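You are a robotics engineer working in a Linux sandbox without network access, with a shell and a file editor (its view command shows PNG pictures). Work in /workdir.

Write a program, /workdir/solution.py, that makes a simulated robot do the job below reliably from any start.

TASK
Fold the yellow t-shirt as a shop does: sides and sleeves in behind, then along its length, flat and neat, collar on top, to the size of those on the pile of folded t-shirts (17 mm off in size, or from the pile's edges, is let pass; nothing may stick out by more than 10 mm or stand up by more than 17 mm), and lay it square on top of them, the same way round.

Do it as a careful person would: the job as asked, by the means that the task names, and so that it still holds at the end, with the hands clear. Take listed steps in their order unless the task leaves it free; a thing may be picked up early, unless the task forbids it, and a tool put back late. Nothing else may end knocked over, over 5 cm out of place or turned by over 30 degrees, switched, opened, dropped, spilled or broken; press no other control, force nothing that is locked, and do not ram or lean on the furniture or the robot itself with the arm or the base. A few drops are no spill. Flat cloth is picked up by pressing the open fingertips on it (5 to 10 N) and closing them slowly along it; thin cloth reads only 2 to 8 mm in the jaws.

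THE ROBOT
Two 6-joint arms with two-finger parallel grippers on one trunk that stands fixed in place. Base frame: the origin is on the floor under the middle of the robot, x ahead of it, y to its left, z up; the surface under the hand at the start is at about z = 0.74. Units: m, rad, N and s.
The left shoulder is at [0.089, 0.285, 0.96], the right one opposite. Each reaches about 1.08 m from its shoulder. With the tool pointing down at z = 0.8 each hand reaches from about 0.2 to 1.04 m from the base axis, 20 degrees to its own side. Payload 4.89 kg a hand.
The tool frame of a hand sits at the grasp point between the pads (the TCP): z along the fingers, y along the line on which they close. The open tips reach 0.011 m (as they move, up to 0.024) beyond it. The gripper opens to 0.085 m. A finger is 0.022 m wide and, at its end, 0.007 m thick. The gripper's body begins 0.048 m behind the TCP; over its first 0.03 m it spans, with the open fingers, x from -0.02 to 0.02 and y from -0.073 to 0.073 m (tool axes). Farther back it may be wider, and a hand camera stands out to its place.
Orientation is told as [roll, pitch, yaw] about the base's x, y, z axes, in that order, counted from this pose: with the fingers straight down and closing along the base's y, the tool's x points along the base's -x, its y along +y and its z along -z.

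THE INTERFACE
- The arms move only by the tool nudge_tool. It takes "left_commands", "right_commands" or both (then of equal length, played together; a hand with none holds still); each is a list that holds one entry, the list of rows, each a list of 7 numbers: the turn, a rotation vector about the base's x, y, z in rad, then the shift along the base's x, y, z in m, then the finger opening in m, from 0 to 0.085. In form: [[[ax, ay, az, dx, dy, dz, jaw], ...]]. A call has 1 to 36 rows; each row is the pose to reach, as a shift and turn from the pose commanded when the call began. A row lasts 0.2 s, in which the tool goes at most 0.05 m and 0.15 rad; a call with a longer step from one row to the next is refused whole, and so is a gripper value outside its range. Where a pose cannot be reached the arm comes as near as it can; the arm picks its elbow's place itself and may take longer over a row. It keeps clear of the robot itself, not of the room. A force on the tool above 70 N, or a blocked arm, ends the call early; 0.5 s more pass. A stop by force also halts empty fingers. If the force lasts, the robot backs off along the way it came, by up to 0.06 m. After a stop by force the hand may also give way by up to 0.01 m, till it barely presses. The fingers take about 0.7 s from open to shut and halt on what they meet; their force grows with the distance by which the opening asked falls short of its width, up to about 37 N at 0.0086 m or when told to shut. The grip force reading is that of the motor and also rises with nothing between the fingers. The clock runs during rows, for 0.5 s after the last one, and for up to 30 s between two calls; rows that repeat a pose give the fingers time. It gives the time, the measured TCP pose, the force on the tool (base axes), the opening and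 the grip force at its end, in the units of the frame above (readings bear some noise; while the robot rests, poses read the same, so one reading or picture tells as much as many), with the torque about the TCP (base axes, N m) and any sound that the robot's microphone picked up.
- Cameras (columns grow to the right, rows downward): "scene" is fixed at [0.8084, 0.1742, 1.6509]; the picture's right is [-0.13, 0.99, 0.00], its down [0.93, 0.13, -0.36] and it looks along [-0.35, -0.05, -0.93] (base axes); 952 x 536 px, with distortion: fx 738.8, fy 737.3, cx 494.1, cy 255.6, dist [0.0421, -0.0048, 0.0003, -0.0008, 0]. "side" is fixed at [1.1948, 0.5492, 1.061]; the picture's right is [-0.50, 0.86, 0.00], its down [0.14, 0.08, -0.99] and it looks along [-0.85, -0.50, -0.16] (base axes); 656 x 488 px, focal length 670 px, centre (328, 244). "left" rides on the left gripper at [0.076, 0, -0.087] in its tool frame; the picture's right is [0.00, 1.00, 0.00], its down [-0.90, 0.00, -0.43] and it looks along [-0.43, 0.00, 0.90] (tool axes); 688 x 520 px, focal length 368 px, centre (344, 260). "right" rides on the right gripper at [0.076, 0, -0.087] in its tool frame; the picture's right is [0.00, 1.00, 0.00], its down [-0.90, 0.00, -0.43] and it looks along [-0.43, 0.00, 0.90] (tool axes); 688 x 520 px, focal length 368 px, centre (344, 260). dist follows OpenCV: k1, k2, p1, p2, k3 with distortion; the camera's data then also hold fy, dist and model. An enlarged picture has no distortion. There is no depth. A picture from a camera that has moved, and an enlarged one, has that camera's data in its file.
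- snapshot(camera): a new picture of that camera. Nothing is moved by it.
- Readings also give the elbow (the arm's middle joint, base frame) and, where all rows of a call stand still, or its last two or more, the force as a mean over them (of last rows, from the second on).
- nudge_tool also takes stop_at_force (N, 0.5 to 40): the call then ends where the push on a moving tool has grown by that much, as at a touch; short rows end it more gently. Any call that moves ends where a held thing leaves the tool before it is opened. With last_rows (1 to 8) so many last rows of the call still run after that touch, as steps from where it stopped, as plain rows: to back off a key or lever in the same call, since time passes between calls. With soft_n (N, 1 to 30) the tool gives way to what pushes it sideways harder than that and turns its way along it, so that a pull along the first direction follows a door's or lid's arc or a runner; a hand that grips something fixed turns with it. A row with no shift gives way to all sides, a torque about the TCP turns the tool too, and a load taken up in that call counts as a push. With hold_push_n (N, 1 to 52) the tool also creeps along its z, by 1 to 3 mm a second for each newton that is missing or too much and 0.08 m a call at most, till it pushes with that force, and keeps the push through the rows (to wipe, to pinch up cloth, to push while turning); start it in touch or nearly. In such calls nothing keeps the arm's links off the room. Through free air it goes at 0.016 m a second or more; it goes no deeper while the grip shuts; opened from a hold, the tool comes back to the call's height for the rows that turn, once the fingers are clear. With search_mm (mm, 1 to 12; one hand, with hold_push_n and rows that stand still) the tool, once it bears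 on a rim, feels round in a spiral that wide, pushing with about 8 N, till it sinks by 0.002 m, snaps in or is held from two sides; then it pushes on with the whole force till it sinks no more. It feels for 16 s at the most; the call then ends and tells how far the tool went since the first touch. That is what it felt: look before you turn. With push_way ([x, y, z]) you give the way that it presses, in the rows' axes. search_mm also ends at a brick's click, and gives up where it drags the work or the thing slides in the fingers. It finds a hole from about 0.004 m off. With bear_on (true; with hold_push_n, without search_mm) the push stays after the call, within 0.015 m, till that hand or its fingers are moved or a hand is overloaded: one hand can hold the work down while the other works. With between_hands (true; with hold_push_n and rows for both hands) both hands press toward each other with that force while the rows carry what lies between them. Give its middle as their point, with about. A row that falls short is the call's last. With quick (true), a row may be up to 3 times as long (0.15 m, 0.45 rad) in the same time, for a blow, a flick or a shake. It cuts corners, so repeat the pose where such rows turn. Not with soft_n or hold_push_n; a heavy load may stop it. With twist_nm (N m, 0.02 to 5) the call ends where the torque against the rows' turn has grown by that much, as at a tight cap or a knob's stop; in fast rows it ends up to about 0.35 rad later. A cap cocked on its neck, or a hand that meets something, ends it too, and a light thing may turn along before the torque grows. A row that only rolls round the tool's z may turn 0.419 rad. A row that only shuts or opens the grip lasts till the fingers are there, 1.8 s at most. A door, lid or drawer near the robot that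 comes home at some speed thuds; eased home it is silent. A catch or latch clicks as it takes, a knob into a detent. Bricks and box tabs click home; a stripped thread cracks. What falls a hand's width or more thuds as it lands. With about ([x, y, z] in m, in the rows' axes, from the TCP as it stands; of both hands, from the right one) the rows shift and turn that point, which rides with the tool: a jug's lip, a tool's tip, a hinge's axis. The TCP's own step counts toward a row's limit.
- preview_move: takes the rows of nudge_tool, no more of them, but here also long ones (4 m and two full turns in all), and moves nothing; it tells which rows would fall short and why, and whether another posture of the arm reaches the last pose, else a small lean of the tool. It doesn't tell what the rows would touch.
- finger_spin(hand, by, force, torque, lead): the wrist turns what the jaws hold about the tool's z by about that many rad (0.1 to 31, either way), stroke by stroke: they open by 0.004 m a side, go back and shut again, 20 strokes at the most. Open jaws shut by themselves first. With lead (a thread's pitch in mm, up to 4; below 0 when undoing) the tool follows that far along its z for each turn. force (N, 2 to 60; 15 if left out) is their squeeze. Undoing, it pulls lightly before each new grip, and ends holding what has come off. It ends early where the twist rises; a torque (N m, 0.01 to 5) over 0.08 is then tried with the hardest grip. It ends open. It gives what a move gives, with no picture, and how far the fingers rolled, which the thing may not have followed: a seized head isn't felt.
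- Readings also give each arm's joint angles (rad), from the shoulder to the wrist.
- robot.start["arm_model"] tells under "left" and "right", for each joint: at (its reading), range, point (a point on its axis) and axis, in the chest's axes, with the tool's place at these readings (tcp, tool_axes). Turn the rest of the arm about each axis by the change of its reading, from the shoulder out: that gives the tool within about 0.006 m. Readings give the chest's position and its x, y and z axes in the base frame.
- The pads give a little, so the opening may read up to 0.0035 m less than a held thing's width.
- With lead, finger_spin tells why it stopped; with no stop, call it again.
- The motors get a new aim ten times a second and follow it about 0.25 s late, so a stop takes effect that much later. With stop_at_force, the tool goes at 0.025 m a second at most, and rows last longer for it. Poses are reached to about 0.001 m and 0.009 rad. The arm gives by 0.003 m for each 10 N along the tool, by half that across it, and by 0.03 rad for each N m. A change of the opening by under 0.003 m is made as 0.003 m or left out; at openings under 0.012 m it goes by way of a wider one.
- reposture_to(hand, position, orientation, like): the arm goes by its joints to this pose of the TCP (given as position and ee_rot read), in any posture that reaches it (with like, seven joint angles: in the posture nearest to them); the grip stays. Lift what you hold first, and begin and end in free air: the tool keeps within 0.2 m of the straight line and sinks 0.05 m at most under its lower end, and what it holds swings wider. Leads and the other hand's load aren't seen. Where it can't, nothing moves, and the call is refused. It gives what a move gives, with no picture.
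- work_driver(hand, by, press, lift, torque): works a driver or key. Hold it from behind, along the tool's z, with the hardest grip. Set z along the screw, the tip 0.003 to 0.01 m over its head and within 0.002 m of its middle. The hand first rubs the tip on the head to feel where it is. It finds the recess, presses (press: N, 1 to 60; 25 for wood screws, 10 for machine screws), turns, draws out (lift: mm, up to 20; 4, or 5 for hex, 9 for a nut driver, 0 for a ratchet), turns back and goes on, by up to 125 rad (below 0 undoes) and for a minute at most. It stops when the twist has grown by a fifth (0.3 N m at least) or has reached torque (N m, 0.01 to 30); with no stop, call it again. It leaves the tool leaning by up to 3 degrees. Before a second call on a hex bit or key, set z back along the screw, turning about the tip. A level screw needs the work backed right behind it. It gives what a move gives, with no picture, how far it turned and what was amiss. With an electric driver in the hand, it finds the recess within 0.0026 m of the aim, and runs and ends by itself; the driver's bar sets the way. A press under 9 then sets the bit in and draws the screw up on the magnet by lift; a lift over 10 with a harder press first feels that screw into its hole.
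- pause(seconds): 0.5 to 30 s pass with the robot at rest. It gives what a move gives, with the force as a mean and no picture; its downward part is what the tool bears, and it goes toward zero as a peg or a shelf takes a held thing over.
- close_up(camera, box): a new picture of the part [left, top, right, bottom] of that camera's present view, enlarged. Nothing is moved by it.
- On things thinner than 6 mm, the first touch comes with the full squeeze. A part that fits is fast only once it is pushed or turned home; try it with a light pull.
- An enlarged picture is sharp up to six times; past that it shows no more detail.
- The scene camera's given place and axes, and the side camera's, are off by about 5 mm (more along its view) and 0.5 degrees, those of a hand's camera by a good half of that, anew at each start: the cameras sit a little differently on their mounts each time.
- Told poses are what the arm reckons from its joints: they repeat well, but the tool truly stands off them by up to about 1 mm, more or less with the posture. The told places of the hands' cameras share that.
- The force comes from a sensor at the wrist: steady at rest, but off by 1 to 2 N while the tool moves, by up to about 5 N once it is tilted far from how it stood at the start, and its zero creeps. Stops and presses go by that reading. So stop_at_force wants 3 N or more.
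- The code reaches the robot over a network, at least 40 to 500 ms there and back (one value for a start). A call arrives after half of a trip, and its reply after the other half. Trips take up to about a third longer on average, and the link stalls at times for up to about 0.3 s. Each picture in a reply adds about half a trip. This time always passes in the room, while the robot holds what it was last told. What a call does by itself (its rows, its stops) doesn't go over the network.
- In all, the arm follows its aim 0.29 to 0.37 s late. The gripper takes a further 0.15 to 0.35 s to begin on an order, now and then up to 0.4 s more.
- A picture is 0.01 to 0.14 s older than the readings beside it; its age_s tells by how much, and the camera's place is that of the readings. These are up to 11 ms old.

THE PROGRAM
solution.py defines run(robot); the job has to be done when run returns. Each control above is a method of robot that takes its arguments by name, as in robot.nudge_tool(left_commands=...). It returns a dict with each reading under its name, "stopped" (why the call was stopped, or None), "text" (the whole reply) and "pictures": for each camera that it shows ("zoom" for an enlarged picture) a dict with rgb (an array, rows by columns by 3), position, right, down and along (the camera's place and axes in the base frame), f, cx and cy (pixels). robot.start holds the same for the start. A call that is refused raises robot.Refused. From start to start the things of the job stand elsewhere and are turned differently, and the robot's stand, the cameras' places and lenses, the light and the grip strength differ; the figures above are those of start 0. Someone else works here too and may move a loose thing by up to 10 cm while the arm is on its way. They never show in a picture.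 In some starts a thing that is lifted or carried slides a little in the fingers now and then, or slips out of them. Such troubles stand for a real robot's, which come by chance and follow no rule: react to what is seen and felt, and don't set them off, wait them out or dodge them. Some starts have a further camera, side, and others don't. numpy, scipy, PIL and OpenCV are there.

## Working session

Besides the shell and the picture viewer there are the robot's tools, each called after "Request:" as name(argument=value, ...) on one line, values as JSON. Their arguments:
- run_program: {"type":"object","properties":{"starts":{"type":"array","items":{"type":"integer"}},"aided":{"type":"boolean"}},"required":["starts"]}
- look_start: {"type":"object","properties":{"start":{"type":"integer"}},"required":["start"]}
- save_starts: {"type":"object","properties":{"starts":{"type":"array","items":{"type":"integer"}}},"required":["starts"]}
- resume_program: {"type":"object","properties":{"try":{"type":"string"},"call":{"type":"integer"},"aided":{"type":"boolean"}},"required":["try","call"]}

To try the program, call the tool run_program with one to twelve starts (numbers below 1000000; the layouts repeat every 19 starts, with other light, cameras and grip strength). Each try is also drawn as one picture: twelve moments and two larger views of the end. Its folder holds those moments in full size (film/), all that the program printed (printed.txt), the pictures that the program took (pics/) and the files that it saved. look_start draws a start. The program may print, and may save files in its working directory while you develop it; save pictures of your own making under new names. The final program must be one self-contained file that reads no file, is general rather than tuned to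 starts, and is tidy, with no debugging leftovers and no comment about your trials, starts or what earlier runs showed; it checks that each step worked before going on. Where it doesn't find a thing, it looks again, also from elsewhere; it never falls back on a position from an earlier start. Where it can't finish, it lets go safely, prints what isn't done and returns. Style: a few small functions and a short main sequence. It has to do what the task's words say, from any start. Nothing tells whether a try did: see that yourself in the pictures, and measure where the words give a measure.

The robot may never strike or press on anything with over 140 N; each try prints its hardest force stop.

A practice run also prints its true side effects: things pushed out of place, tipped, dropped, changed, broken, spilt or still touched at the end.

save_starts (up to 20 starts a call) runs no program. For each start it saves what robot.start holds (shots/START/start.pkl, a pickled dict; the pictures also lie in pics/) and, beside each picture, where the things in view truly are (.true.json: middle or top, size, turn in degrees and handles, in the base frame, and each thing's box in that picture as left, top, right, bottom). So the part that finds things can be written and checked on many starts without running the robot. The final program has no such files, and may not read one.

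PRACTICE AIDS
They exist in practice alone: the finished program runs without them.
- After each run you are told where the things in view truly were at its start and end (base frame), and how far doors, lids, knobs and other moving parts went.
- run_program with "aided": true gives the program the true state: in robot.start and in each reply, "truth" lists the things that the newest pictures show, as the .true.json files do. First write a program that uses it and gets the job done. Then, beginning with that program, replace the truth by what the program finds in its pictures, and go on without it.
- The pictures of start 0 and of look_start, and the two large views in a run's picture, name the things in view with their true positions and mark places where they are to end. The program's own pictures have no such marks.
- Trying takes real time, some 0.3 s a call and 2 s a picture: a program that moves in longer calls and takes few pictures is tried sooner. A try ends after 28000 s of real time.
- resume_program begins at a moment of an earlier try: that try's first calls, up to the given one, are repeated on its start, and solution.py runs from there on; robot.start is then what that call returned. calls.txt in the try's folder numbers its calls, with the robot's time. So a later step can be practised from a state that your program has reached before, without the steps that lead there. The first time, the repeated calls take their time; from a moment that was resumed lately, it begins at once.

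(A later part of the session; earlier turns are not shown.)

```bash
cd /workdir && sed -n 1,420p main.py
```

```text
"""Spread out a crumpled yellow t-shirt, fold it as a shop does and lay it on the pile.

Places and directions on the table are complex numbers x + iy of the base frame.
A hand's pose is [x, y, height of the shut fingertips over the table, yaw, lean x, lean y, opening].
"""
from contextlib import contextmanager, suppress
from itertools import combinations, permutations, product
from types import SimpleNamespace

import cv2
import numpy as np
from scipy.ndimage import gaussian_filter, gaussian_filter1d, maximum_filter1d, median_filter
from scipy.spatial import cKDTree
from scipy.spatial.transform import Rotation

HANDS = ("left", "right")
SIDE = {"left": 1, "right": -1}
OTHER = {"left": "right", "right": "left"}
BASE = {"left": 0.06 + 0.42j, "right": 0.06 - 0.42j}
BASE_Z, TABLE_Z, TABLE_DEPTH = 0.96, 0.74, 0.70
FINGERTIP, OPEN = 0.0245, 0.085
TOOL_DOWN = np.diag([-1.0, 1.0, -1.0])
UP = np.array([0.0, 0.0, 1.0])
SHOULDER_GRIP, SHOULDER_EXTRA, HEM_TAPER, LENGTH_EXTRA, ARCH, EDGE_AHEAD = 0.175, 0.001, 0.018, 0.043, 0.5, 0.008
SIDE_BITE, FIRST_BITE, SLIDE_SPEED, SLIDE_PUSH = 0.018, 0.026, 0.025, 4
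BALANCE = -0.015


class Setback(Exception):
    """A step did not work; the shirt has to be looked at anew."""


class Unable(Exception):
    """The job cannot be carried on."""


# ---------------------------------------------------------------- geometry

def unit(z):
    return z / (np.abs(z) + 1e-12)


def dot(a, b):
    return (a * np.conj(b)).real


def length(v):
    return np.linalg.norm(v, axis=-1)


def median(z):
    return complex(np.median(z.real), np.median(z.imag))


def space(z, height=0.0):
    return np.stack(np.broadcast_arrays(np.real(z), np.imag(z), height), -1)


def plane(p):
    return p[..., 0] + 1j * p[..., 1]


def pose(place, height, yaw, lean=0j, jaw=0.0):
    return np.stack(np.broadcast_arrays(np.real(place), np.imag(place), height, yaw, np.real(lean), np.imag(lean), jaw), -1)


def moved(q, shift=0j, rise=0.0, jaw=None):
    return q + pose(shift, rise, 0.0, jaw=0.0 if jaw is None else jaw - q[..., 6])


def tool_frames(poses):
    """TCP positions and tool axes of poses."""
    q = np.atleast_2d(poses)
    turn = Rotation.from_rotvec(space(-1j * plane(q[:, 4:6]))) * Rotation.from_rotvec(q[:, 3:4] * UP)
    axes = turn.as_matrix() @ TOOL_DOWN
    return q[:, :3] + TABLE_Z * UP - FINGERTIP * axes[:, :, 2], axes


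def pose_at(hand, tip, axes, jaw):
    """The pose with the fingertips at a point over the table and the tool along given axes."""
    lean = unit(plane(axes[:, 2])) * np.arccos(np.clip(-axes[2, 2], -1, 1))
    ahead = -plane(Rotation.from_rotvec(space(1j * lean)).apply(axes[:, 0]))
    return pose(plane(tip), tip[2], yaw_of(hand, plane(tip), ahead), lean, jaw)


def heading_to(hand, offset):
    """The direction of an arm's plane when its wrist is at an offset from its base."""
    return unit(offset) * np.exp(1j * SIDE[hand] * np.arcsin(np.minimum(1, 0.134 / np.abs(offset))))


def yaw_of(hand, place, ahead):
    """The yaw that turns the side opposite the camera to a direction, within the wrist's range."""
    heading = heading_to(hand, place - BASE[hand])
    return np.angle(heading) + np.angle(ahead / heading)


# ---------------------------------------------------------------- the arms

HAND_BALLS = np.array([
    (0, 0, 0.005, 0.018), (0, 0.035, -0.04, 0.026), (0, -0.035, -0.04, 0.026), (0, 0.04, -0.07, 0.026),
    (0, -0.04, -0.07, 0.026), (0, 0, -0.105, 0.045), (0, 0, -0.16, 0.045), (0, 0, -0.21, 0.045),
    (0, 0, -0.262, 0.05), (0.08, 0, -0.095, 0.028), (-0.055, 0, -0.10, 0.03)])
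RADII = np.r_[HAND_BALLS[:, 3], [0.05] * 4, [0.045] * 5, 0.07, 0.075, [0.055] * 4, 0.075, 0.07, 0.07]
WRIST, SHOULDER = slice(0, 14), slice(-6, None)
UPPER_ARM, FOREARM, LEAST_SPAN, ARM_SPAN = 0.425, 0.392, 0.14, 0.797
BEAM_FRONT, BEAM_TOP, MAST = 0.17, 0.80, 0.06 + 0j


def posture(hand, poses):
    """How far the arm is stretched, its wrist roll, and the centres of balls that cover it."""
    tcp, axes = tool_frames(poses)
    side, base, fingers = SIDE[hand], space(BASE[hand], BASE_Z), axes[:, :, 2]
    wrist = tcp - 0.242 * fingers - base
    heading = heading_to(hand, plane(wrist))
    ahead, across = space(heading), side * space(1j * heading)
    link = side * np.cross(fingers, across)
    link /= length(link)[:, None]
    knuckle = wrist - 0.1 * link
    forearm_end = knuckle + 0.127 * across
    out, high = (forearm_end * ahead).sum(1), forearm_end[:, 2]
    span = np.hypot(out, high)
    lift = np.arctan2(high, out) + np.arccos(
        np.clip((span ** 2 + UPPER_ARM ** 2 - FOREARM ** 2) / (2 * UPPER_ARM * span), -1, 1))
    elbow = UPPER_ARM * (np.cos(lift)[:, None] * ahead + np.sin(lift)[:, None] * UP)
    arm = [knuckle + 0.03 * link, knuckle - 0.02 * link, (knuckle + forearm_end) / 2, forearm_end + 0.015 * across]
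    arm += [forearm_end + t * (elbow - forearm_end) for t in (0.18, 0.36, 0.54, 0.72, 0.88, 1)]
    arm += [t * elbow - 0.14 * across for t in (1, 0.8, 0.6, 0.4, 0.2, 0)] + [0 * elbow, 0 * elbow - 0.1 * UP]
    balls = np.concatenate([tcp[:, None] + np.einsum("nij,kj->nki", axes, HAND_BALLS[:, :3]),
                            np.stack(arm, 1) + base], 1)
    roll = np.arctan2(-(axes[:, :, 0] * np.cross(link, fingers)).sum(1), -(axes[:, :, 0] * link).sum(1))
    return span, roll, balls


def within_reach(hand, poses, way=None):
    """The poses, leaning away from the shoulder (or a given way) as far as it takes to reach them."""
    poses = np.atleast_2d(poses)
    outward = np.zeros_like(poses)
    outward[:, 4:6] = space(unit(plane(poses) - BASE[hand]) if way is None else way)[..., :2]
    outward[posture(hand, poses)[0] <= ARM_SPAN] = 0
    low, high = np.zeros((len(poses), 1)), np.full((len(poses), 1), 1.2)
    for _ in range(9 if outward.any() else 0):
        middle = (low + high) / 2
        reached = posture(hand, poses + middle * outward)[0][:, None] <= ARM_SPAN
        low, high = np.where(reached, low, middle), np.where(reached, middle, high)
    return poses + high * outward


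def timed(start, paths, speed=0.048, turn=0.14):
    """Rows that take the hands from their start poses through the paths, in step with each other."""
    count = max(len(path) for path in paths.values())
    keys = {h: np.array([start[h], *paths.get(h, [])]) for h in HANDS}
    keys = {h: np.pad(k, ((0, count + 1 - len(k)), (0, 0)), "edge") for h, k in keys.items()}
    fine, limit = {h: [keys[h][:1]] for h in HANDS}, []
    for i, step in enumerate(np.broadcast_to(speed, count)):
        change = {h: keys[h][i + 1] - keys[h][i] for h in HANDS}
        n = 1 + int(max(max(6 * length(d[:3]) / step, 6 * length(d[3:6]) / turn) for d in change.values()))
        for h in HANDS:
            fine[h].append(keys[h][i] + np.arange(1, n + 1)[:, None] / n * change[h])
        limit += [step] * n
    fine = {h: within_reach(h, np.concatenate(fine[h])) for h in HANDS}
    effort = 0
    for h in HANDS:
        tcp, axes = tool_frames(fine[h])
        turns = Rotation.from_matrix(axes[1:] @ axes[:-1].transpose(0, 2, 1)).magnitude()
        effort = np.maximum(effort, np.maximum(length(np.diff(tcp, axis=0)) / limit, turns / turn))
    clock = np.r_[0, np.cumsum(effort + 1e-9)]
    n = int(np.ceil(clock[-1]))
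    ticks = clock[-1] * np.arange(1, n + 1) / n
    return {h: np.stack([np.interp(ticks, clock, column) for column in fine[h].T], 1) for h in HANDS}


def gaps(balls, radii, others, other_radii):
    squares = (balls ** 2).sum(2)[:, :, None] + (others ** 2).sum(2)[:, None] - 2 * balls @ others.transpose(0, 2, 1)
    return (np.sqrt(np.abs(squares)) - radii[:, None] - other_radii).min((1, 2))


def clearances(rows, table):
    """For each row, the least room (m) that it leaves to the robot itself, to the wall and table, and in reach."""
    room, balls = [], {}
    for h in HANDS:
        span, roll, balls[h] = posture(h, rows[h])
        wrist = balls[h][:, WRIST]
        over_beam = np.hypot(np.maximum(0, wrist[..., 0] - BEAM_FRONT), np.maximum(0, wrist[..., 2] - BEAM_TOP))
        room += [10 * (ARM_SPAN + 0.006 - span), span - LEAST_SPAN, 0.3 * (3.0 - np.abs(roll)),
                 (TABLE_DEPTH - table.local(plane(balls[h])).imag - RADII).min(1),
                 (balls[h][:, 5:, 2] - RADII[5:]).min(1) - TABLE_Z + 0.01,
                 (np.minimum(over_beam, np.abs(plane(wrist) - MAST) - 0.03) - RADII[WRIST]).min(1),
                 gaps(wrist, RADII[WRIST], balls[h][:, SHOULDER], RADII[SHOULDER]), np.abs(plane(wrist[:, 8]) - BASE[h]) - 0.18]
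    return np.min(np.broadcast_arrays(*room, gaps(balls["left"], RADII, balls["right"], RADII)), 0)


def clearance(rows, table):
    return clearances(rows, table).min()


def roomy(stages, table):
    """The numbers of the candidates that have room at all stages; a stage holds each hand's pose for every candidate."""
    kept = np.arange(len(stages[0]["left"]))
    for stage in stages:
        if len(kept):
            kept = kept[clearances({h: within_reach(h, stage[h][kept]) for h in HANDS}, table) > 0.022]
    return kept


class Arms:
    """Moves the two hands along checked paths and keeps track of where they are."""

    def __init__(self, robot, table):
        self.robot, self.table, self.reading = robot, table, robot.start
        self.pose, self.aim, self.unsure = {}, {}, set()
        for h in HANDS:
            self.take_reading(h)

    def take_reading(self, hand):
        axes = Rotation.from_euler("xyz", self.reading[hand + "_ee_rot"]).as_matrix() @ TOOL_DOWN
        tip = np.array(self.reading[hand + "_position"]) + FINGERTIP * axes[:, 2] - TABLE_Z * UP
        jaw = self.pose[hand][6] if hand in self.pose else min(OPEN, self.reading[hand + "_gripper_width"])
        self.pose[hand] = self.aim[hand] = pose_at(hand, tip, axes, jaw)

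    def room(self, paths, start=None):
        return clearance(timed(start or self.aim, paths), self.table)

    def move(self, paths, speed=0.048, **options):
        """Follows the paths; returns whether a stop that was asked for ended the move."""
        rows = timed(self.aim, paths, speed)
        if clearance(rows, self.table) < min(0.012, clearance(self.pose, self.table) - 0.003):
            raise Setback("no room for a move")
        touched = self.play({h: rows[h] for h in paths}, **options)
        if not touched and not options:
            self.aim.update({h: path[-1] for h, path in paths.items()})
        return touched

    def play(self, rows, **options):
        for first in range(0, len(next(iter(rows.values()))), 36):
            commands = {}
            for h, poses in rows.items():
                part = np.asarray(poses[first:first + 36])
                tcp, axes = tool_frames(np.vstack([self.pose[h], part]))
                turns = Rotation.from_matrix(axes[1:] @ axes[0].T).as_rotvec()
                commands[h + "_commands"] = [np.c_[turns, tcp[1:] - tcp[0], np.clip(part[:, 6], 0, OPEN)].tolist()]
                self.pose[h] = self.aim[h] = part[-1]
            self.reading = self.robot.nudge_tool(**commands, **options)
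            stopped = self.reading["stopped"]
            short = any(length(tool_frames(self.pose[h])[0][0] - self.reading[h + "_position"]) > 0.012 for h in rows)
            for h in rows:
                if stopped or short or "hold_push_n" in options:
                    self.unsure.add(h)
                    self.take_reading(h)
                elif h in self.unsure and self.pose[h][2] > 0.07:
                    self.unsure.remove(h)
                    self.take_reading(h)
            if stopped and "stop_at_force" in options and "as was asked" in stopped:
                return True
            if stopped or short and "hold_push_n" not in options:
                raise Setback(stopped or "a hand fell short of its aim")
        return False

    def holds(self, hand):
        return self.pose[hand][6] == 0 and self.reading[hand + "_gripper_width"] > 0.0007

    def picture(self, camera):
        return self.robot.snapshot(camera=camera)["pictures"][camera]


# ---------------------------------------------------------------- seeing

def project(picture, points):
    """Pixel places of points in space."""
    d = points - np.asarray(picture["position"])
    depth = np.maximum(d @ np.asarray(picture["along"]), 1e-3)
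    x, y = d @ np.asarray(picture["right"]) / depth, d @ np.asarray(picture["down"]) / depth
    if picture.get("dist") is not None:
        k1, k2, p1, p2, k3 = picture["dist"]
        r2 = np.minimum(x * x + y * y, 1.5)
        gain = 1 + k1 * r2 + k2 * r2 ** 2 + k3 * r2 ** 3
        x, y = x * gain + 2 * p1 * x * y + p2 * (r2 + 2 * x * x), y * gain + p1 * (r2 + 2 * y * y) + 2 * p2 * x * y
    columns, rows = picture["f"] * x + picture["cx"], picture.get("fy", picture["f"]) * y + picture["cy"]
    return np.clip(columns, -9, 9999).astype(np.float32), np.clip(rows, -9, 9999).astype(np.float32)


def hsv(rgb):
    return cv2.cvtColor(rgb, cv2.COLOR_RGB2HSV).astype(int).transpose(2, 0, 1)


class Table:
    """The table's corner next to the robot; local places are u + iv, u along its front, v toward the wall."""

    def __init__(self, pictures):
        grid = np.add.outer(np.arange(-0.3, 1.3, 0.005), 1j * np.arange(-1.1, 1.1, 0.005))
        floor = top = 0
        for picture in pictures:
            hue, saturation, value = hsv(cv2.GaussianBlur(picture["rgb"], (0, 0), 1))
            wood = ((hue < 16) | (hue > 170)) & (saturation > 75) & (value > 25) & (value < 175)
            pale = (saturation < 85) & (value > 95) & ~wood
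            pixels = project(picture, space(grid, TABLE_Z))
            floor = np.minimum(1, floor + cv2.remap(wood.astype(np.float32), *pixels, cv2.INTER_LINEAR))
            top = np.minimum(1, top + cv2.remap(pale.astype(np.float32), *pixels, cv2.INTER_LINEAR))
        top = top * (1 - floor)
        edge = (cv2.dilate(floor, np.ones((3, 3))) > 0.5) & (top > 0.5)
        slope = np.gradient(cv2.GaussianBlur(top - floor, (0, 0), 2))
        points, inward = grid[edge], unit(slope[0] + 1j * slope[1])[edge]

        def border(direction):
            votes, bins = np.histogram(dot(points[dot(inward, direction) > 0.9], direction), np.arange(-1.5, 1.5, 0.004))
            votes = np.convolve(votes, [1, 2, 1], "same")
            return np.sqrt(votes.max()), (bins[votes.argmax()] + 0.002) * direction

        self.along = max(np.exp(1j * np.radians(np.arange(-90, 180, 0.5))), key=lambda d: border(d)[0] + border(-1j * d)[0])
        self.back = -1j * self.along
        self.corner = border(self.along)[1] + border(self.back)[1]

    def place(self, local):
        return self.corner + self.along * np.conj(local)

    def local(self, place):
        return np.conj((place - self.corner) / self.along)


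def top_view(pictures, grid, height):
    """What hand pictures show beyond and between the open fingers, as seen from straight above a grid of places."""
    points = space(grid, TABLE_Z + height)
    view, nearest = np.zeros(grid.shape + (3,), np.uint8), np.full(grid.shape, np.inf)
    for picture in pictures:
        columns, rows = project(picture, points)
        high, wide = picture["rgb"].shape[:2]
        beyond = (columns >= 0) & (columns < wide - 1) & (rows >= 0) & (rows < 0.58 * high)
        between = (np.abs(columns - wide / 2) < 0.17 * wide) & (rows >= 0) & (rows < 0.92 * high)
        distance = length(points - picture["position"]) + ~beyond
        better = (beyond | between) & (distance < nearest)
        view[better] = cv2.remap(picture["rgb"], columns, rows, cv2.INTER_LINEAR)[better]
        nearest[better] = distance[better]
    return view


def tints(view):
    """Log ratios red to green (real) and green to blue (imaginary), which shade does not change."""
    light = np.log(cv2.GaussianBlur(view, (0, 0), 0.8) + 4.0)
    return light[..., 0] - light[..., 1] + 1j * (light[..., 1] - light[..., 2])


def is_yellow(view):
    tint = tints(view)
    return (tint.imag - tint.real > 0.25) & (tint.real > 0.08)


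def largest_patch(mask, grid):
    """The largest patch of a mask: its filled area and its outline with outward normals."""
    mask = cv2.morphologyEx(mask.astype(np.uint8), cv2.MORPH_OPEN, np.ones((3, 3)))
    contours = cv2.findContours(mask, cv2.RETR_EXTERNAL, cv2.CHAIN_APPROX_NONE)[0]
    if not contours:
        return None
    contour = max(contours, key=cv2.contourArea)
    filled = cv2.drawContours(np.zeros_like(mask), [contour], 0, 1, -1).astype(bool)
    points = grid[contour[:, 0, 1], contour[:, 0, 0]]
    smooth = gaussian_filter1d(points, 6, mode="wrap")
    normals = 1j * unit(np.roll(smooth, 1) - np.roll(smooth, -1))
    normals *= np.sign(dot(points - points.mean(), normals).sum())
    points = gaussian_filter1d(points, 1.5, mode="wrap")
    return SimpleNamespace(filled=filled, area=filled.sum() * abs(grid[0, 1] - grid[0, 0]) ** 2, centre=grid[filled].mean(),
                           points=points, normals=normals, tree=cKDTree(space(points)))


def shows_print(view, patch):
    hue, saturation, value = hsv(view)
    printed = patch.filled & (saturation > 70) & (value > 40) & ((hue < 7) | (hue > 85))
    return printed.sum() / patch.filled.sum() * patch.area > 2e-4


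def relief(pictures, grid, heights):
    """For each place of a grid, the height at which two pictures show the same grain there."""
    def grain(picture, height):
        light = cv2.remap(picture["rgb"].sum(2).astype(np.float32), *project(picture, space(grid, TABLE_Z + height)), cv2.INTER_LINEAR)
        fine = gaussian_filter(light, 0.8) - gaussian_filter(light, 3)
        return fine / np.sqrt(gaussian_filter(fine ** 2, 3.5) + 0.3)

    agreement = [gaussian_filter(grain(pictures[0], height) * grain(pictures[1], height), 5) for height in heights]
    return median_filter(heights[np.argmax(agreement, 0)], 9)


# Half the outline of the flat shirt: from between the collar's tips, real part up, imaginary part sideways.
CUFF_TOP, CUFF_BOTTOM, HEM_CORNER = -0.114 + 0.25j, -0.194 + 0.195j, -0.42 + 0.152j
HALF_OUTLINE = [("neck", -0.019), ("neck", -0.0135 + 0.03j), ("shoulder", 0.0515j), ("shoulder", -0.0095 + 0.061j),
                ("shoulder", -0.0235 + 0.089j), ("sleeve", -0.041 + 0.133j), ("sleeve", -0.052 + 0.155j),
                ("cuff", CUFF_TOP), ("armpit", CUFF_BOTTOM), ("side", -0.18 + 0.158j), ("hem", HEM_CORNER),
                (None, HEM_CORNER.real)]


def mirrored(z, side):
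    return z.real + 1j * side * np.imag(z)


def make_pattern():
    rows = []
    for (part, a), (_, b) in zip(HALF_OUTLINE, HALF_OUTLINE[1:]):
        n = round(abs(b - a) / 0.004)
        rows += [(mirrored(a + (k + 0.5) / n * (b - a), side), mirrored(-1j * unit(b - a), side), part, side,
                  {"neck": 2.5, "shoulder": 2.0, "side": 0.6, "hem": 0.6}.get(part, 1.0))
                 for k in range(n) for side in (1, -1)]
    return SimpleNamespace(**dict(zip(("points", "normals", "part", "side", "weight"), map(np.array, zip(*rows)))))


PATTERN = make_pattern()
COLLAR = (np.abs(PATTERN.points.imag) < 0.1) & (PATTERN.part != "hem")


def settle_pattern(patch, neck, up, weight=PATTERN.weight):
    """Draws the pattern onto the outline; gives its place and how well each of its points is met."""
    for slack in (0.015, 0.01, 0.007, 0.005, 0.004, 0.004, 0.006):
        points, normals = neck + up * PATTERN.points, up * PATTERN.normals
        distance, nearest = patch.tree.query(space(points))
        met = np.exp(-(distance / slack) ** 2 / 2) * (dot(normals, patch.normals[nearest]) > 0.85)
        slopes = np.c_[normals.real, normals.imag, dot(1j * (points - neck), normals)]
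        weighted = slopes.T * met * weight
        dx, dy, turn = np.linalg.solve(weighted @ slopes + np.diag([0.1, 0.1, 0.002]),
                                       weighted @ dot(patch.points[nearest] - points, normals))
        neck, up = neck + dx + 1j * dy, up * np.exp(1j * turn)
    return neck, up, met


def fit_pattern(patch):
```

```bash
cd /workdir && sed -n 420,800p main.py
```

```text
def fit_pattern(patch):
    """The place of the flat pattern that explains most of a shirt's outline."""
    points, normals, guesses = patch.points[::4], patch.normals[::4], []
    for up in np.exp(1j * np.radians(np.arange(0, 360, 3))):
        i, j = np.nonzero(dot(normals[:, None], up * PATTERN.normals) > 0.95)
        chest = points[i] - up * (PATTERN.points[j] + 0.15) - patch.centre
        votes = gaussian_filter(np.histogram2d(chest.real, chest.imag, 100, [[-0.25, 0.25]] * 2, weights=PATTERN.weight[j])[0], 1)
        row, column = np.unravel_index(votes.argmax(), votes.shape)
        guesses.append((votes.max(), patch.centre + 0.005 * complex(row - 49.5, column - 49.5) + 0.15 * up, up))
    peaks = [g for k, g in enumerate(guesses) if g[0] >= max(guesses[k - 1][0], guesses[(k + 1) % len(guesses)][0])]
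    fits = [settle_pattern(patch, neck, up) for _, neck, up in sorted(peaks, key=lambda g: -g[0])[:12]]
    return max(fits, key=lambda fit: fit[2] @ PATTERN.weight)


def fit_collar(patch, neck, up):
    """The collar near a given place: where it is, its direction, and how well the outline follows it on its worse side."""
    neck, up, met = settle_pattern(patch, neck, up, PATTERN.weight * COLLAR)
    return SimpleNamespace(place=neck, up=up, match=min(met[COLLAR & (PATTERN.side == side)].mean() for side in (1, -1)))


def stitching(view, grid, patch):
    """How clearly a line of stitches runs beside each point of the outline."""
    light = np.log(1 + view[..., :2].sum(2).astype(np.float32))
    places = patch.points[:, None] - np.arange(0.001, 0.024, 0.001) * patch.normals[:, None]
    rows, columns = (((places - grid[0, 0]) / (end - grid[0, 0])).real.astype(np.float32) for end in (grid[1, 0], grid[0, 1]))
    band = cv2.remap(light, columns, rows, cv2.INTER_LINEAR)
    valley = np.minimum(np.minimum(band[:, :-6], band[:, 6:]) - band[:, 3:-3], 0.12)
    return gaussian_filter1d(maximum_filter1d(valley, 3, axis=1), 8, axis=0, mode="wrap").max(1)


class Shirt:
    """The yellow shirt in a view from above; one that was seen before is followed from where it lay."""

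    def __init__(self, view, grid, patch, before=None):
        self.patch, self.points, self.normals, self.centre = patch, patch.points, patch.normals, patch.centre
        self.neck, self.up, self.met = settle_pattern(patch, before.neck, before.up) if before else fit_pattern(patch)
        self.match, self.collar = self.met @ PATTERN.weight, fit_collar(patch, self.neck, self.up)
        self.hem_corners = {side: self.points[dot(self.points, self.up * (-1 + 0.8j * side)).argmax()] for side in (1, -1)}
        self.stitched, self.face_up = stitching(view, grid, patch), shows_print(view, patch)

    def unevenness(self):
        """How far the shirt is from lying flat and straight; up to 1 it is fit to be folded."""
        spine, hem = self.collar.place - sum(self.hem_corners.values()) / 2, self.hem_corners[1] - self.hem_corners[-1]
        outline = (self.points - self.collar.place) / unit(spine)
        waists = [np.ptp(np.r_[0, outline.imag[np.abs(outline.real + down) < 0.004]]) for down in (0.25, 0.33)]
        return max((1 - self.collar.match) / 0.3, (0.14 - self.patch.area) / 0.01, (0.3 - abs(hem)) / 0.045,
                   abs(abs(spine) - 0.418) / 0.02, np.abs(np.subtract(waists, 0.303)).max() / 0.016,
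                   np.abs(np.angle([self.collar.up / spine, hem / (1j * spine)])).max() / 0.12)

    def place(self, local, side=1):
        return self.neck + self.up * mirrored(local, side)

    def edge_near(self, place):
        return self.points[np.abs(self.points - place).argmin()]

    def corners(self):
        """The outline's corners as (place, outward normal, merit); sharp and hemmed ones count most."""
        bulge = dot(2 * self.points - np.roll(self.points, 25) - np.roll(self.points, -25), self.normals)
        merit = bulge + np.minimum(0.13, 1.6 * maximum_filter1d(self.stitched, 41, mode="wrap"))
        found = (bulge > 0.008) & (bulge == maximum_filter1d(bulge, 41, mode="wrap"))
        return list(zip(self.points[found], self.normals[found], merit[found]))


class Box:
    """The box round something folded; its own places count up (real) and sideways (imaginary) from its centre."""

    def __init__(self, patch, up):
        for slack in (0.6, 0.4, 0.3):
            slants = [np.angle(patch.normals / (up * edge)) for edge in (1j, -1j, -1)]
            facing = [np.abs(slant) < max(slack, np.sort(np.abs(slant))[20]) for slant in slants]
            up = up * np.exp(1j * np.dot([0.4, 0.4, 0.2], [slant[chosen].mean() for slant, chosen in zip(slants, facing)]))
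        points = patch.points / up
        left, right, bottom = np.median(points.imag[facing[0]]), np.median(points.imag[facing[1]]), np.median(points.real[facing[2]])
        self.up, top = up, points.real.max()
        self.centre = self.up * complex(top + bottom, left + right) / 2
        self.length, self.width, self.patch = top - bottom, left - right, patch
        self.outline = (patch.points - self.centre) / self.up

    def place(self, local):
        return self.centre + self.up * local

    def edge_toward(self, direction, start=0j):
        """Where a ray from one of its own places leaves the outline."""
        seen = (self.outline - start) / direction
        return self.patch.points[np.where(np.abs(seen.imag) < 0.004, seen.real, -1).argmax()]

    def sticks_out(self):
        return max(np.abs(self.outline.imag).max() - self.width / 2, -self.outline.real.min() - self.length / 2)


# ---------------------------------------------------------------- looking about

def rest_pose(arms, hand):
    """A pose beside the table from which the hand is out of the way."""
    table = arms.table
    choices = [pose(BASE[hand] + 0.42 * np.exp(1j * a), 0.32, a, jaw=OPEN) for a in SIDE[hand] * np.arange(-0.6, 0.7, 0.1)]
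    wall = [TABLE_DEPTH - (table.local(plane(posture(hand, q)[2])).imag + RADII).max() for q in choices]
    return choices[max(k for k, room in enumerate(wall) if room >= min(0.06, max(wall)))]


def detours(start, goals, rest):
    """Ways for both hands from start to goals, from plain ones to ever more devious ones."""
    yield {h: [start[h], goals[h]] for h in HANDS}
    for h in HANDS:
        yield {h: [start[h], goals[h]], OTHER[h]: [start[OTHER[h]], start[OTHER[h]], goals[OTHER[h]]]}
    yield {h: [start[h], rest[h], goals[h]] for h in HANDS}
    chance = np.random.default_rng(0)
    for _ in range(150):
        way = {}
        for h in HANDS:
            aside = [moved(q, 0.08 * (unit(plane(q) - plane(ends[OTHER[h]])) + complex(*chance.normal(size=2))), chance.uniform(0, 0.12))
                     for q, ends in ((start[h], start), (goals[h], goals))]
            way[h] = [aside[0], (*aside, rest[h])[chance.integers(3)], aside[1], goals[h]]
        yield way


def free_way(arms, goals, height=0.2):
    """The room on a good way of empty hands to poses, and that way; a hand that has no goal goes to rest."""
    rest = {h: rest_pose(arms, h) for h in HANDS}
    goals = {**rest, **goals}
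    raised = {h: moved(arms.aim[h], rise=max(0.0, min(height, goals[h][2]) - arms.aim[h][2])) for h in HANDS}
    enough = min(0.035, clearance(arms.pose, arms.table), arms.room({h: [goals[h]] for h in HANDS}, goals)) - 0.005
    tried = []
    for way in detours(raised, goals, rest):
        tried.append((arms.room(way), way))
        if tried[-1][0] > enough:
            break
    return max(tried, key=lambda t: t[0])


def travel(arms, goals, height=0.2):
    arms.move(free_way(arms, goals, height)[1])


def nearest_hand(place):
    return min(HANDS, key=lambda h: abs(place - BASE[h]))


def survey(arms, leans):
    """Pictures from above the free end of the table, looking along it."""
    table, pictures = arms.table, []
    for lean in leans:
        travel(arms, {"right": pose(table.place(0.22 + 0.28j), 0.40, np.angle(table.along), lean * table.along, OPEN)})
        pictures.append(arms.picture("right"))
    return pictures


def look_down_on(arms, place, aside=0.0):
    """A picture of a place, from as nearly above it as the nearer hand can get."""
    hand = nearest_hand(place)
    way, leans = unit(place - BASE[hand]), np.arange(-0.19, 0.9, 0.02)
    tips = (0.076 - 0.1115j + 0.46j * np.exp(0.19j)) * np.exp(1j * leans)
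    poses = [pose(place + (tip.real + 1j * aside) * way, tip.imag, np.angle(way), lean * way, OPEN) for lean, tip in zip(leans, tips)]
    travel(arms, {hand: poses[np.maximum(posture(hand, poses)[0], ARM_SPAN - 0.02).argmin()]})
    return arms.picture(hand)


def see_yellow(arms, height):
    """The view, its grid and the yellow patch in it; a small patch is looked at from above it."""
    grid = arms.table.place(np.add.outer(np.arange(1.0, -0.1, -0.001), 1j * np.arange(-0.08, 0.72, 0.001)))
    for leans in ((-0.35, 0.2), (-0.6, 0.0, 0.55)):
        pictures = survey(arms, leans)
        patch = largest_patch(is_yellow(top_view(pictures, grid, height)), grid)
        if patch and patch.area > 0.01:
            if patch.area < 0.06:
                pictures.append(look_down_on(arms, patch.centre))
            view = top_view(pictures, grid, height)
            return view, grid, largest_patch(is_yellow(view), grid)
    raise Unable("the yellow t-shirt is not to be seen")


def see_shirt(arms, before=None):
    return Shirt(*see_yellow(arms, 0.003), before)


def find_pile(arms):
    """Roughly where the pile is, with the tints of its top and of the bare table."""
    grid = arms.table.place(np.add.outer(np.arange(0.1, 1.2, 0.004), 1j * np.arange(0.02, 0.68, 0.004)))
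    in_reach = np.minimum(*(np.abs(grid - BASE[h]) for h in HANDS)) < 1.08
    for lean in (0.55, 0.3, 0.75, 0.0):
        view = top_view(survey(arms, [lean]), grid, 0.03)
        tint, seen = tints(view), view.any(2) & in_reach
        bare = median(tint[seen])
        coloured = seen & (np.abs(tint - bare) > 0.25) & ~is_yellow(view)
        patch = largest_patch(cv2.morphologyEx(coloured.astype(np.uint8), cv2.MORPH_OPEN, np.ones((7, 7))), grid)
        if patch and patch.area > 0.02:
            return patch.centre, median(tint[patch.filled]), bare
    raise Unable("the pile is not to be seen")


def see_pile(arms):
    """The box round the pile's top shirt, its collar up, and the height at which two views of its top agree."""
    centre, colour, bare = find_pile(arms)
    pictures = [look_down_on(arms, centre, aside) for aside in (-0.05, 0.05)]
    grid = centre + np.add.outer(np.arange(-0.22, 0.22, 0.001), 1j * np.arange(-0.22, 0.22, 0.001))
    middle = grid[150:-150, 150:-150]
    height = min(np.arange(0.01, 0.13, 0.002),
                 key=lambda h: np.abs(np.subtract(*(tints(top_view([p], middle, h)) for p in pictures))).mean())
    view = top_view(pictures, grid, height - 0.002)
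    alike, light = np.abs(tints(view) - colour) < 0.5 * abs(bare - colour), view.sum(2)
    patch = alike.any() and largest_patch(alike & (light > 0.55 * np.median(light[alike])), grid)
    if not patch or patch.area < 0.02:
        raise Setback("the pile is not where it was")
    (x, y), sides, angle = cv2.minAreaRect(space(patch.points)[:, :2].astype(np.float32))
    axis = np.exp(1j * np.radians(angle)) * (1 if sides[0] > sides[1] else 1j)
    notch = {up: np.abs(patch.points - complex(x, y) - up * max(sides) / 2).min() for up in (axis, -axis)}
    pile = Box(patch, max(notch, key=notch.get))
    pile.height = height
    return pile


# ---------------------------------------------------------------- gripping

def fingertip_shortfall(opening):
    return FINGERTIP - np.interp(opening, [0, 0.02, 0.04, 0.06, 0.085], [0.0245, 0.0247, 0.023, 0.0193, 0.011])


def strain(hand, places, easy):
    """A cost that grows as places get hard to reach."""
    distance = np.abs(places - BASE[hand])
    return (np.maximum(0, distance - easy) / 0.12) ** 2 + 400 * np.maximum(0, distance - 1.01) + 30 * np.maximum(0, 0.27 - distance)


def easiest(arms, options):
    """Of options (cost, paths, ...), the easiest that has room, if any; a hand without a path rests."""
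    def effort(option):
        return option[0] + sum(strain(h, plane(np.array(p)), 0.7).max() + 0.05 * abs(posture(h, p)[1]).max() for h, p in option[1].items())

    rest = {h: rest_pose(arms, h) for h in HANDS}
    stages = [{h: np.reshape([option[1].get(h, [rest[h]])[k] for option in options], (-1, 7)) for h in HANDS} for k in (0, -1)]
    for option in sorted((options[k] for k in roomy(stages, arms.table)), key=effort):
        above = {h: moved(p[0], rise=0.11) for h, p in option[1].items()}
        if arms.room({h: p + [moved(p[-1], rise=0.09)] for h, p in option[1].items()}, {**rest, **above}) > 0.02:
            if all(free_way(arms, {h: moved(p[k], rise=0.11) for h, p in option[1].items()})[0] > 0.017 for k in (0, -1)):
                return option
    return None


def edge_grips(hand, edge, outward, bite, tilt=0j, gap=0.009, slant=0.05):
    """Poses with one open finger just outside an edge of the cloth and one, a little higher, pressing on it.

    Far out the hand leans along its pads, for which it may have to turn a little against the edge.
    """
    opening = bite + gap
    for twist in (0, 0.25, -0.25, 0.5, -0.5):
        closing = outward * np.exp(1j * twist)
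        place = edge - (bite - opening / 2) * closing
        pads = 1j * closing * np.sign(dot(1j * closing, place - BASE[hand]))
        q = within_reach(hand, pose(place, 0.0, np.angle(pads), pads * dot(tilt, pads) - slant * closing, opening), pads)[0]
        if length(q[4:6]) < 0.7 and posture(hand, q)[0] <= ARM_SPAN:
            q[2] = 0.009 * abs(tool_frames(q)[1][0, 2, 0]) + (slant - 0.05) * opening / 2 - fingertip_shortfall(opening) - 0.0005
            grips = [np.r_[q[:3], yaw_of(hand, place, ahead), q[4:]] for ahead in (pads, -pads)]
            return sorted(grips, key=lambda grip: abs(posture(hand, grip)[1][0]))
    return []


def closing_rows(grip, outward):
    """Poses that shut the fingers along the cloth, the inner finger staying where it is."""
    closing = 1j * np.exp(1j * grip[3])
    inward = -closing * np.sign(dot(closing, outward))
    return [moved(grip, inward * (grip[6] - w) / 2, fingertip_shortfall(grip[6]) - fingertip_shortfall(w), w)
            for w in np.r_[np.linspace(grip[6], 0.013, 5)[1:], 0, 0]]


def scooping_rows(hand, edge, outward, ahead, bite):
    """Poses that shut the fingers on a thick edge, the outer one scraping the table, the inner one standing on the cloth."""
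    rows = []
    for opening in np.r_[np.linspace(bite + 0.012, 0.013, 6), 0.0105, 0.009]:
        tilt = np.arcsin(0.008 / (opening + 0.007))
        closing, fingers = space(-outward * np.cos(tilt), np.sin(tilt)), space(-outward * np.sin(tilt), -np.cos(tilt))
        tip = space(edge - bite * outward, 0.006) + fingertip_shortfall(opening) * fingers - opening / 2 * closing
        rows.append(pose(plane(tip), tip[2], yaw_of(hand, edge, ahead), -tilt * outward, opening * (opening > 0.012)))
    return rows


def pinch(arms, grips, closing):
    """Presses the open fingertips on the cloth, shuts them and makes sure that they hold it."""
    travel(arms, {h: moved(q, rise=0.11) for h, q in grips.items()})
    arms.move({h: [moved(q, rise=0.008), q] for h, q in grips.items()}, speed=[0.035, 0.005])
    arms.play(closing)
    if not all(arms.holds(h) for h in grips):
        raise Setback("a pinch came up empty")


def let_go(arms, away):
    """Opens the hands and draws them off the cloth."""
    arms.play({h: [moved(arms.pose[h], rise=0.01 * abs(tool_frames(arms.pose[h])[1][0, 2, 1]), jaw=0.02)] for h in away})
    ways = [{h: [moved(arms.aim[h], part * shift, 0.008), moved(arms.aim[h], 1.2 * part * shift, 0.09)] for h, shift in away.items()}
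            for part in (1, 0.5, 0, -0.5)]
    arms.move(next((way for way in ways if arms.room(way) > 0.015), ways[-1]), speed=[0.02, 0.04])


def put_down(arms):
    """Lowers whatever the hands may hold over the table and lets it go."""
    shut = [h for h in HANDS if arms.pose[h][6] < 0.01]
    high = [h for h in shut if arms.pose[h][2] > 0.1 and arms.holds(h)]
    if high:
        middle = np.mean([arms.table.local(plane(arms.pose[h])) for h in high])
        shift = arms.table.place(complex(*np.clip([middle.real, middle.imag], 0.15, 0.35))) - arms.table.place(middle)
        with suppress(Setback):
            arms.move({h: [moved(arms.aim[h], shift), moved(arms.aim[h], shift, 0.06 - arms.aim[h][2])] for h in high})
    if shut:
        with suppress(Setback):
            let_go(arms, {h: 0j for h in shut})


@contextmanager
def recovering(arms):
    """Ends a step that meets a setback with the cloth put down."""
    try:
        yield
    except Setback as setback:
        print("Setback:", setback)
        put_down(arms)


def resting(hand, place, pads, level, opening):
    """The pose in which both open fingertips rest on a level, leaning along their pads as far as it takes."""
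    q = within_reach(hand, pose(place, level + 0.02, yaw_of(hand, place, pads), jaw=opening), pads * np.sign(dot(pads, place - BASE[hand])))[0]
    q[2] = level + np.abs(tool_frames(q)[1][0, 2]) @ [0.011, 0.007 + opening / 2, -fingertip_shortfall(opening)]
    return q


def press(arms, hand, q, force=5):
    """Lowers the open fingertips on cloth, down to a pose or till they bear on it."""
    travel(arms, {hand: moved(q, rise=0.06)}, q[2] + 0.06)
    arms.move({hand: [moved(q, rise=0.025), q]}, [0.02, 0.005], stop_at_force=force)


def pat(arms, place, along, level, opening):
    """Presses cloth flat with the open fingertips in a row along a direction."""
    hand = nearest_hand(place)
    press(arms, hand, resting(hand, place, 1j * along * np.sign(dot(1j * along, place - BASE[hand])), level, opening))
    arms.move({hand: [moved(arms.aim[hand], rise=0.07)]}, 0.02)


def slide(arms, place, along, goal, turn, level):
    """Slides flat cloth under the open fingertips, in a row about along a direction, to a goal and turns it."""
    options = []
    for hand, twist in product(HANDS, np.arange(8) * np.pi / 4):
        steps = np.linspace(0, 1, 3 + int(abs(turn) / 0.3))
        path = [resting(hand, place + t * (goal - place), 1j * along * np.exp(1j * (twist + t * turn)), level, 0.08) for t in steps]
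        if np.abs(np.diff(np.array(path)[:, 3])).max() < 1:
            options.append((abs(np.sin(twist)) + 3 * length(np.array(path)[:, 4:6]).max(), {hand: path}))
    best = easiest(arms, options)
    if not best:
        raise Setback("the t-shirt is out of reach")
    (hand, path), = best[1].items()
    press(arms, hand, moved(path[0], rise=-0.004), 3)
    arms.move({hand: [moved(q, rise=arms.aim[hand][2] - path[0][2]) for q in path[1:]]}, SLIDE_SPEED, hold_push_n=SLIDE_PUSH)
    arms.move({hand: [moved(arms.aim[hand], rise=0.08)]}, 0.02)


# ---------------------------------------------------------------- spreading the shirt out

def lay_choices(table, pile, hold):
    """Costs, ends, directions and lines of the hands for dragging a hanging shirt out flat, the best first."""
    ends = table.place(np.add.outer(np.arange(0.0, 0.6, 0.02), 1j * np.arange(0.05, 0.6, 0.02))).reshape(-1, 1)
    across = np.exp(1j * np.radians(np.arange(15, 166, 5)))
    if hold.body is None:
        across, forward = np.r_[across, across], np.r_[1j * across, -1j * across]
    else:
        forward = 1j * across * np.sign(dot(1j * hold.across, hold.body))
    cost = (np.angle(across / hold.across) / 1.5) ** 2 + (np.angle(across / 1j) / 1.2) ** 4 + 0 * ends.real
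    for h in HANDS:
        end = ends + SIDE[h] * hold.half * across
        begin = end - (hold.drop + 0.05) * forward
        cost += strain(h, end, 0.88) + 0.5 * strain(h, begin, 0.8) + 2 * strain(h, end - hold.drop * forward, 0.82)
        cost += (np.maximum(0, np.maximum(table.local(begin).imag, table.local(end).imag) - 0.54 + 0.15 * hold.splay) / 0.03) ** 2
        cost += (np.maximum(0, 0.27 - begin.real) / 0.03) ** 2
        for spot in hold.next_grips:
            cost += np.minimum(1.5, strain(h, ends + spot.real * forward + SIDE[h] * spot.imag * across, 0.86))
    free = table.local(pile.patch.points).real.min()
    for corner, side in product(hold.footprint, (1, -1)):
        spot = table.local(ends + forward * mirrored(corner, side))
        for margin in (spot.real, spot.imag, TABLE_DEPTH - 0.1 - spot.imag, free - spot.real):
            cost += (np.maximum(0, 0.04 - margin) / 0.025) ** 2
    i, j = np.unravel_index(np.argsort(cost, axis=None)[:1200], cost.shape)
    return cost[i, j], ends[i, 0], forward[j], across[j]
```

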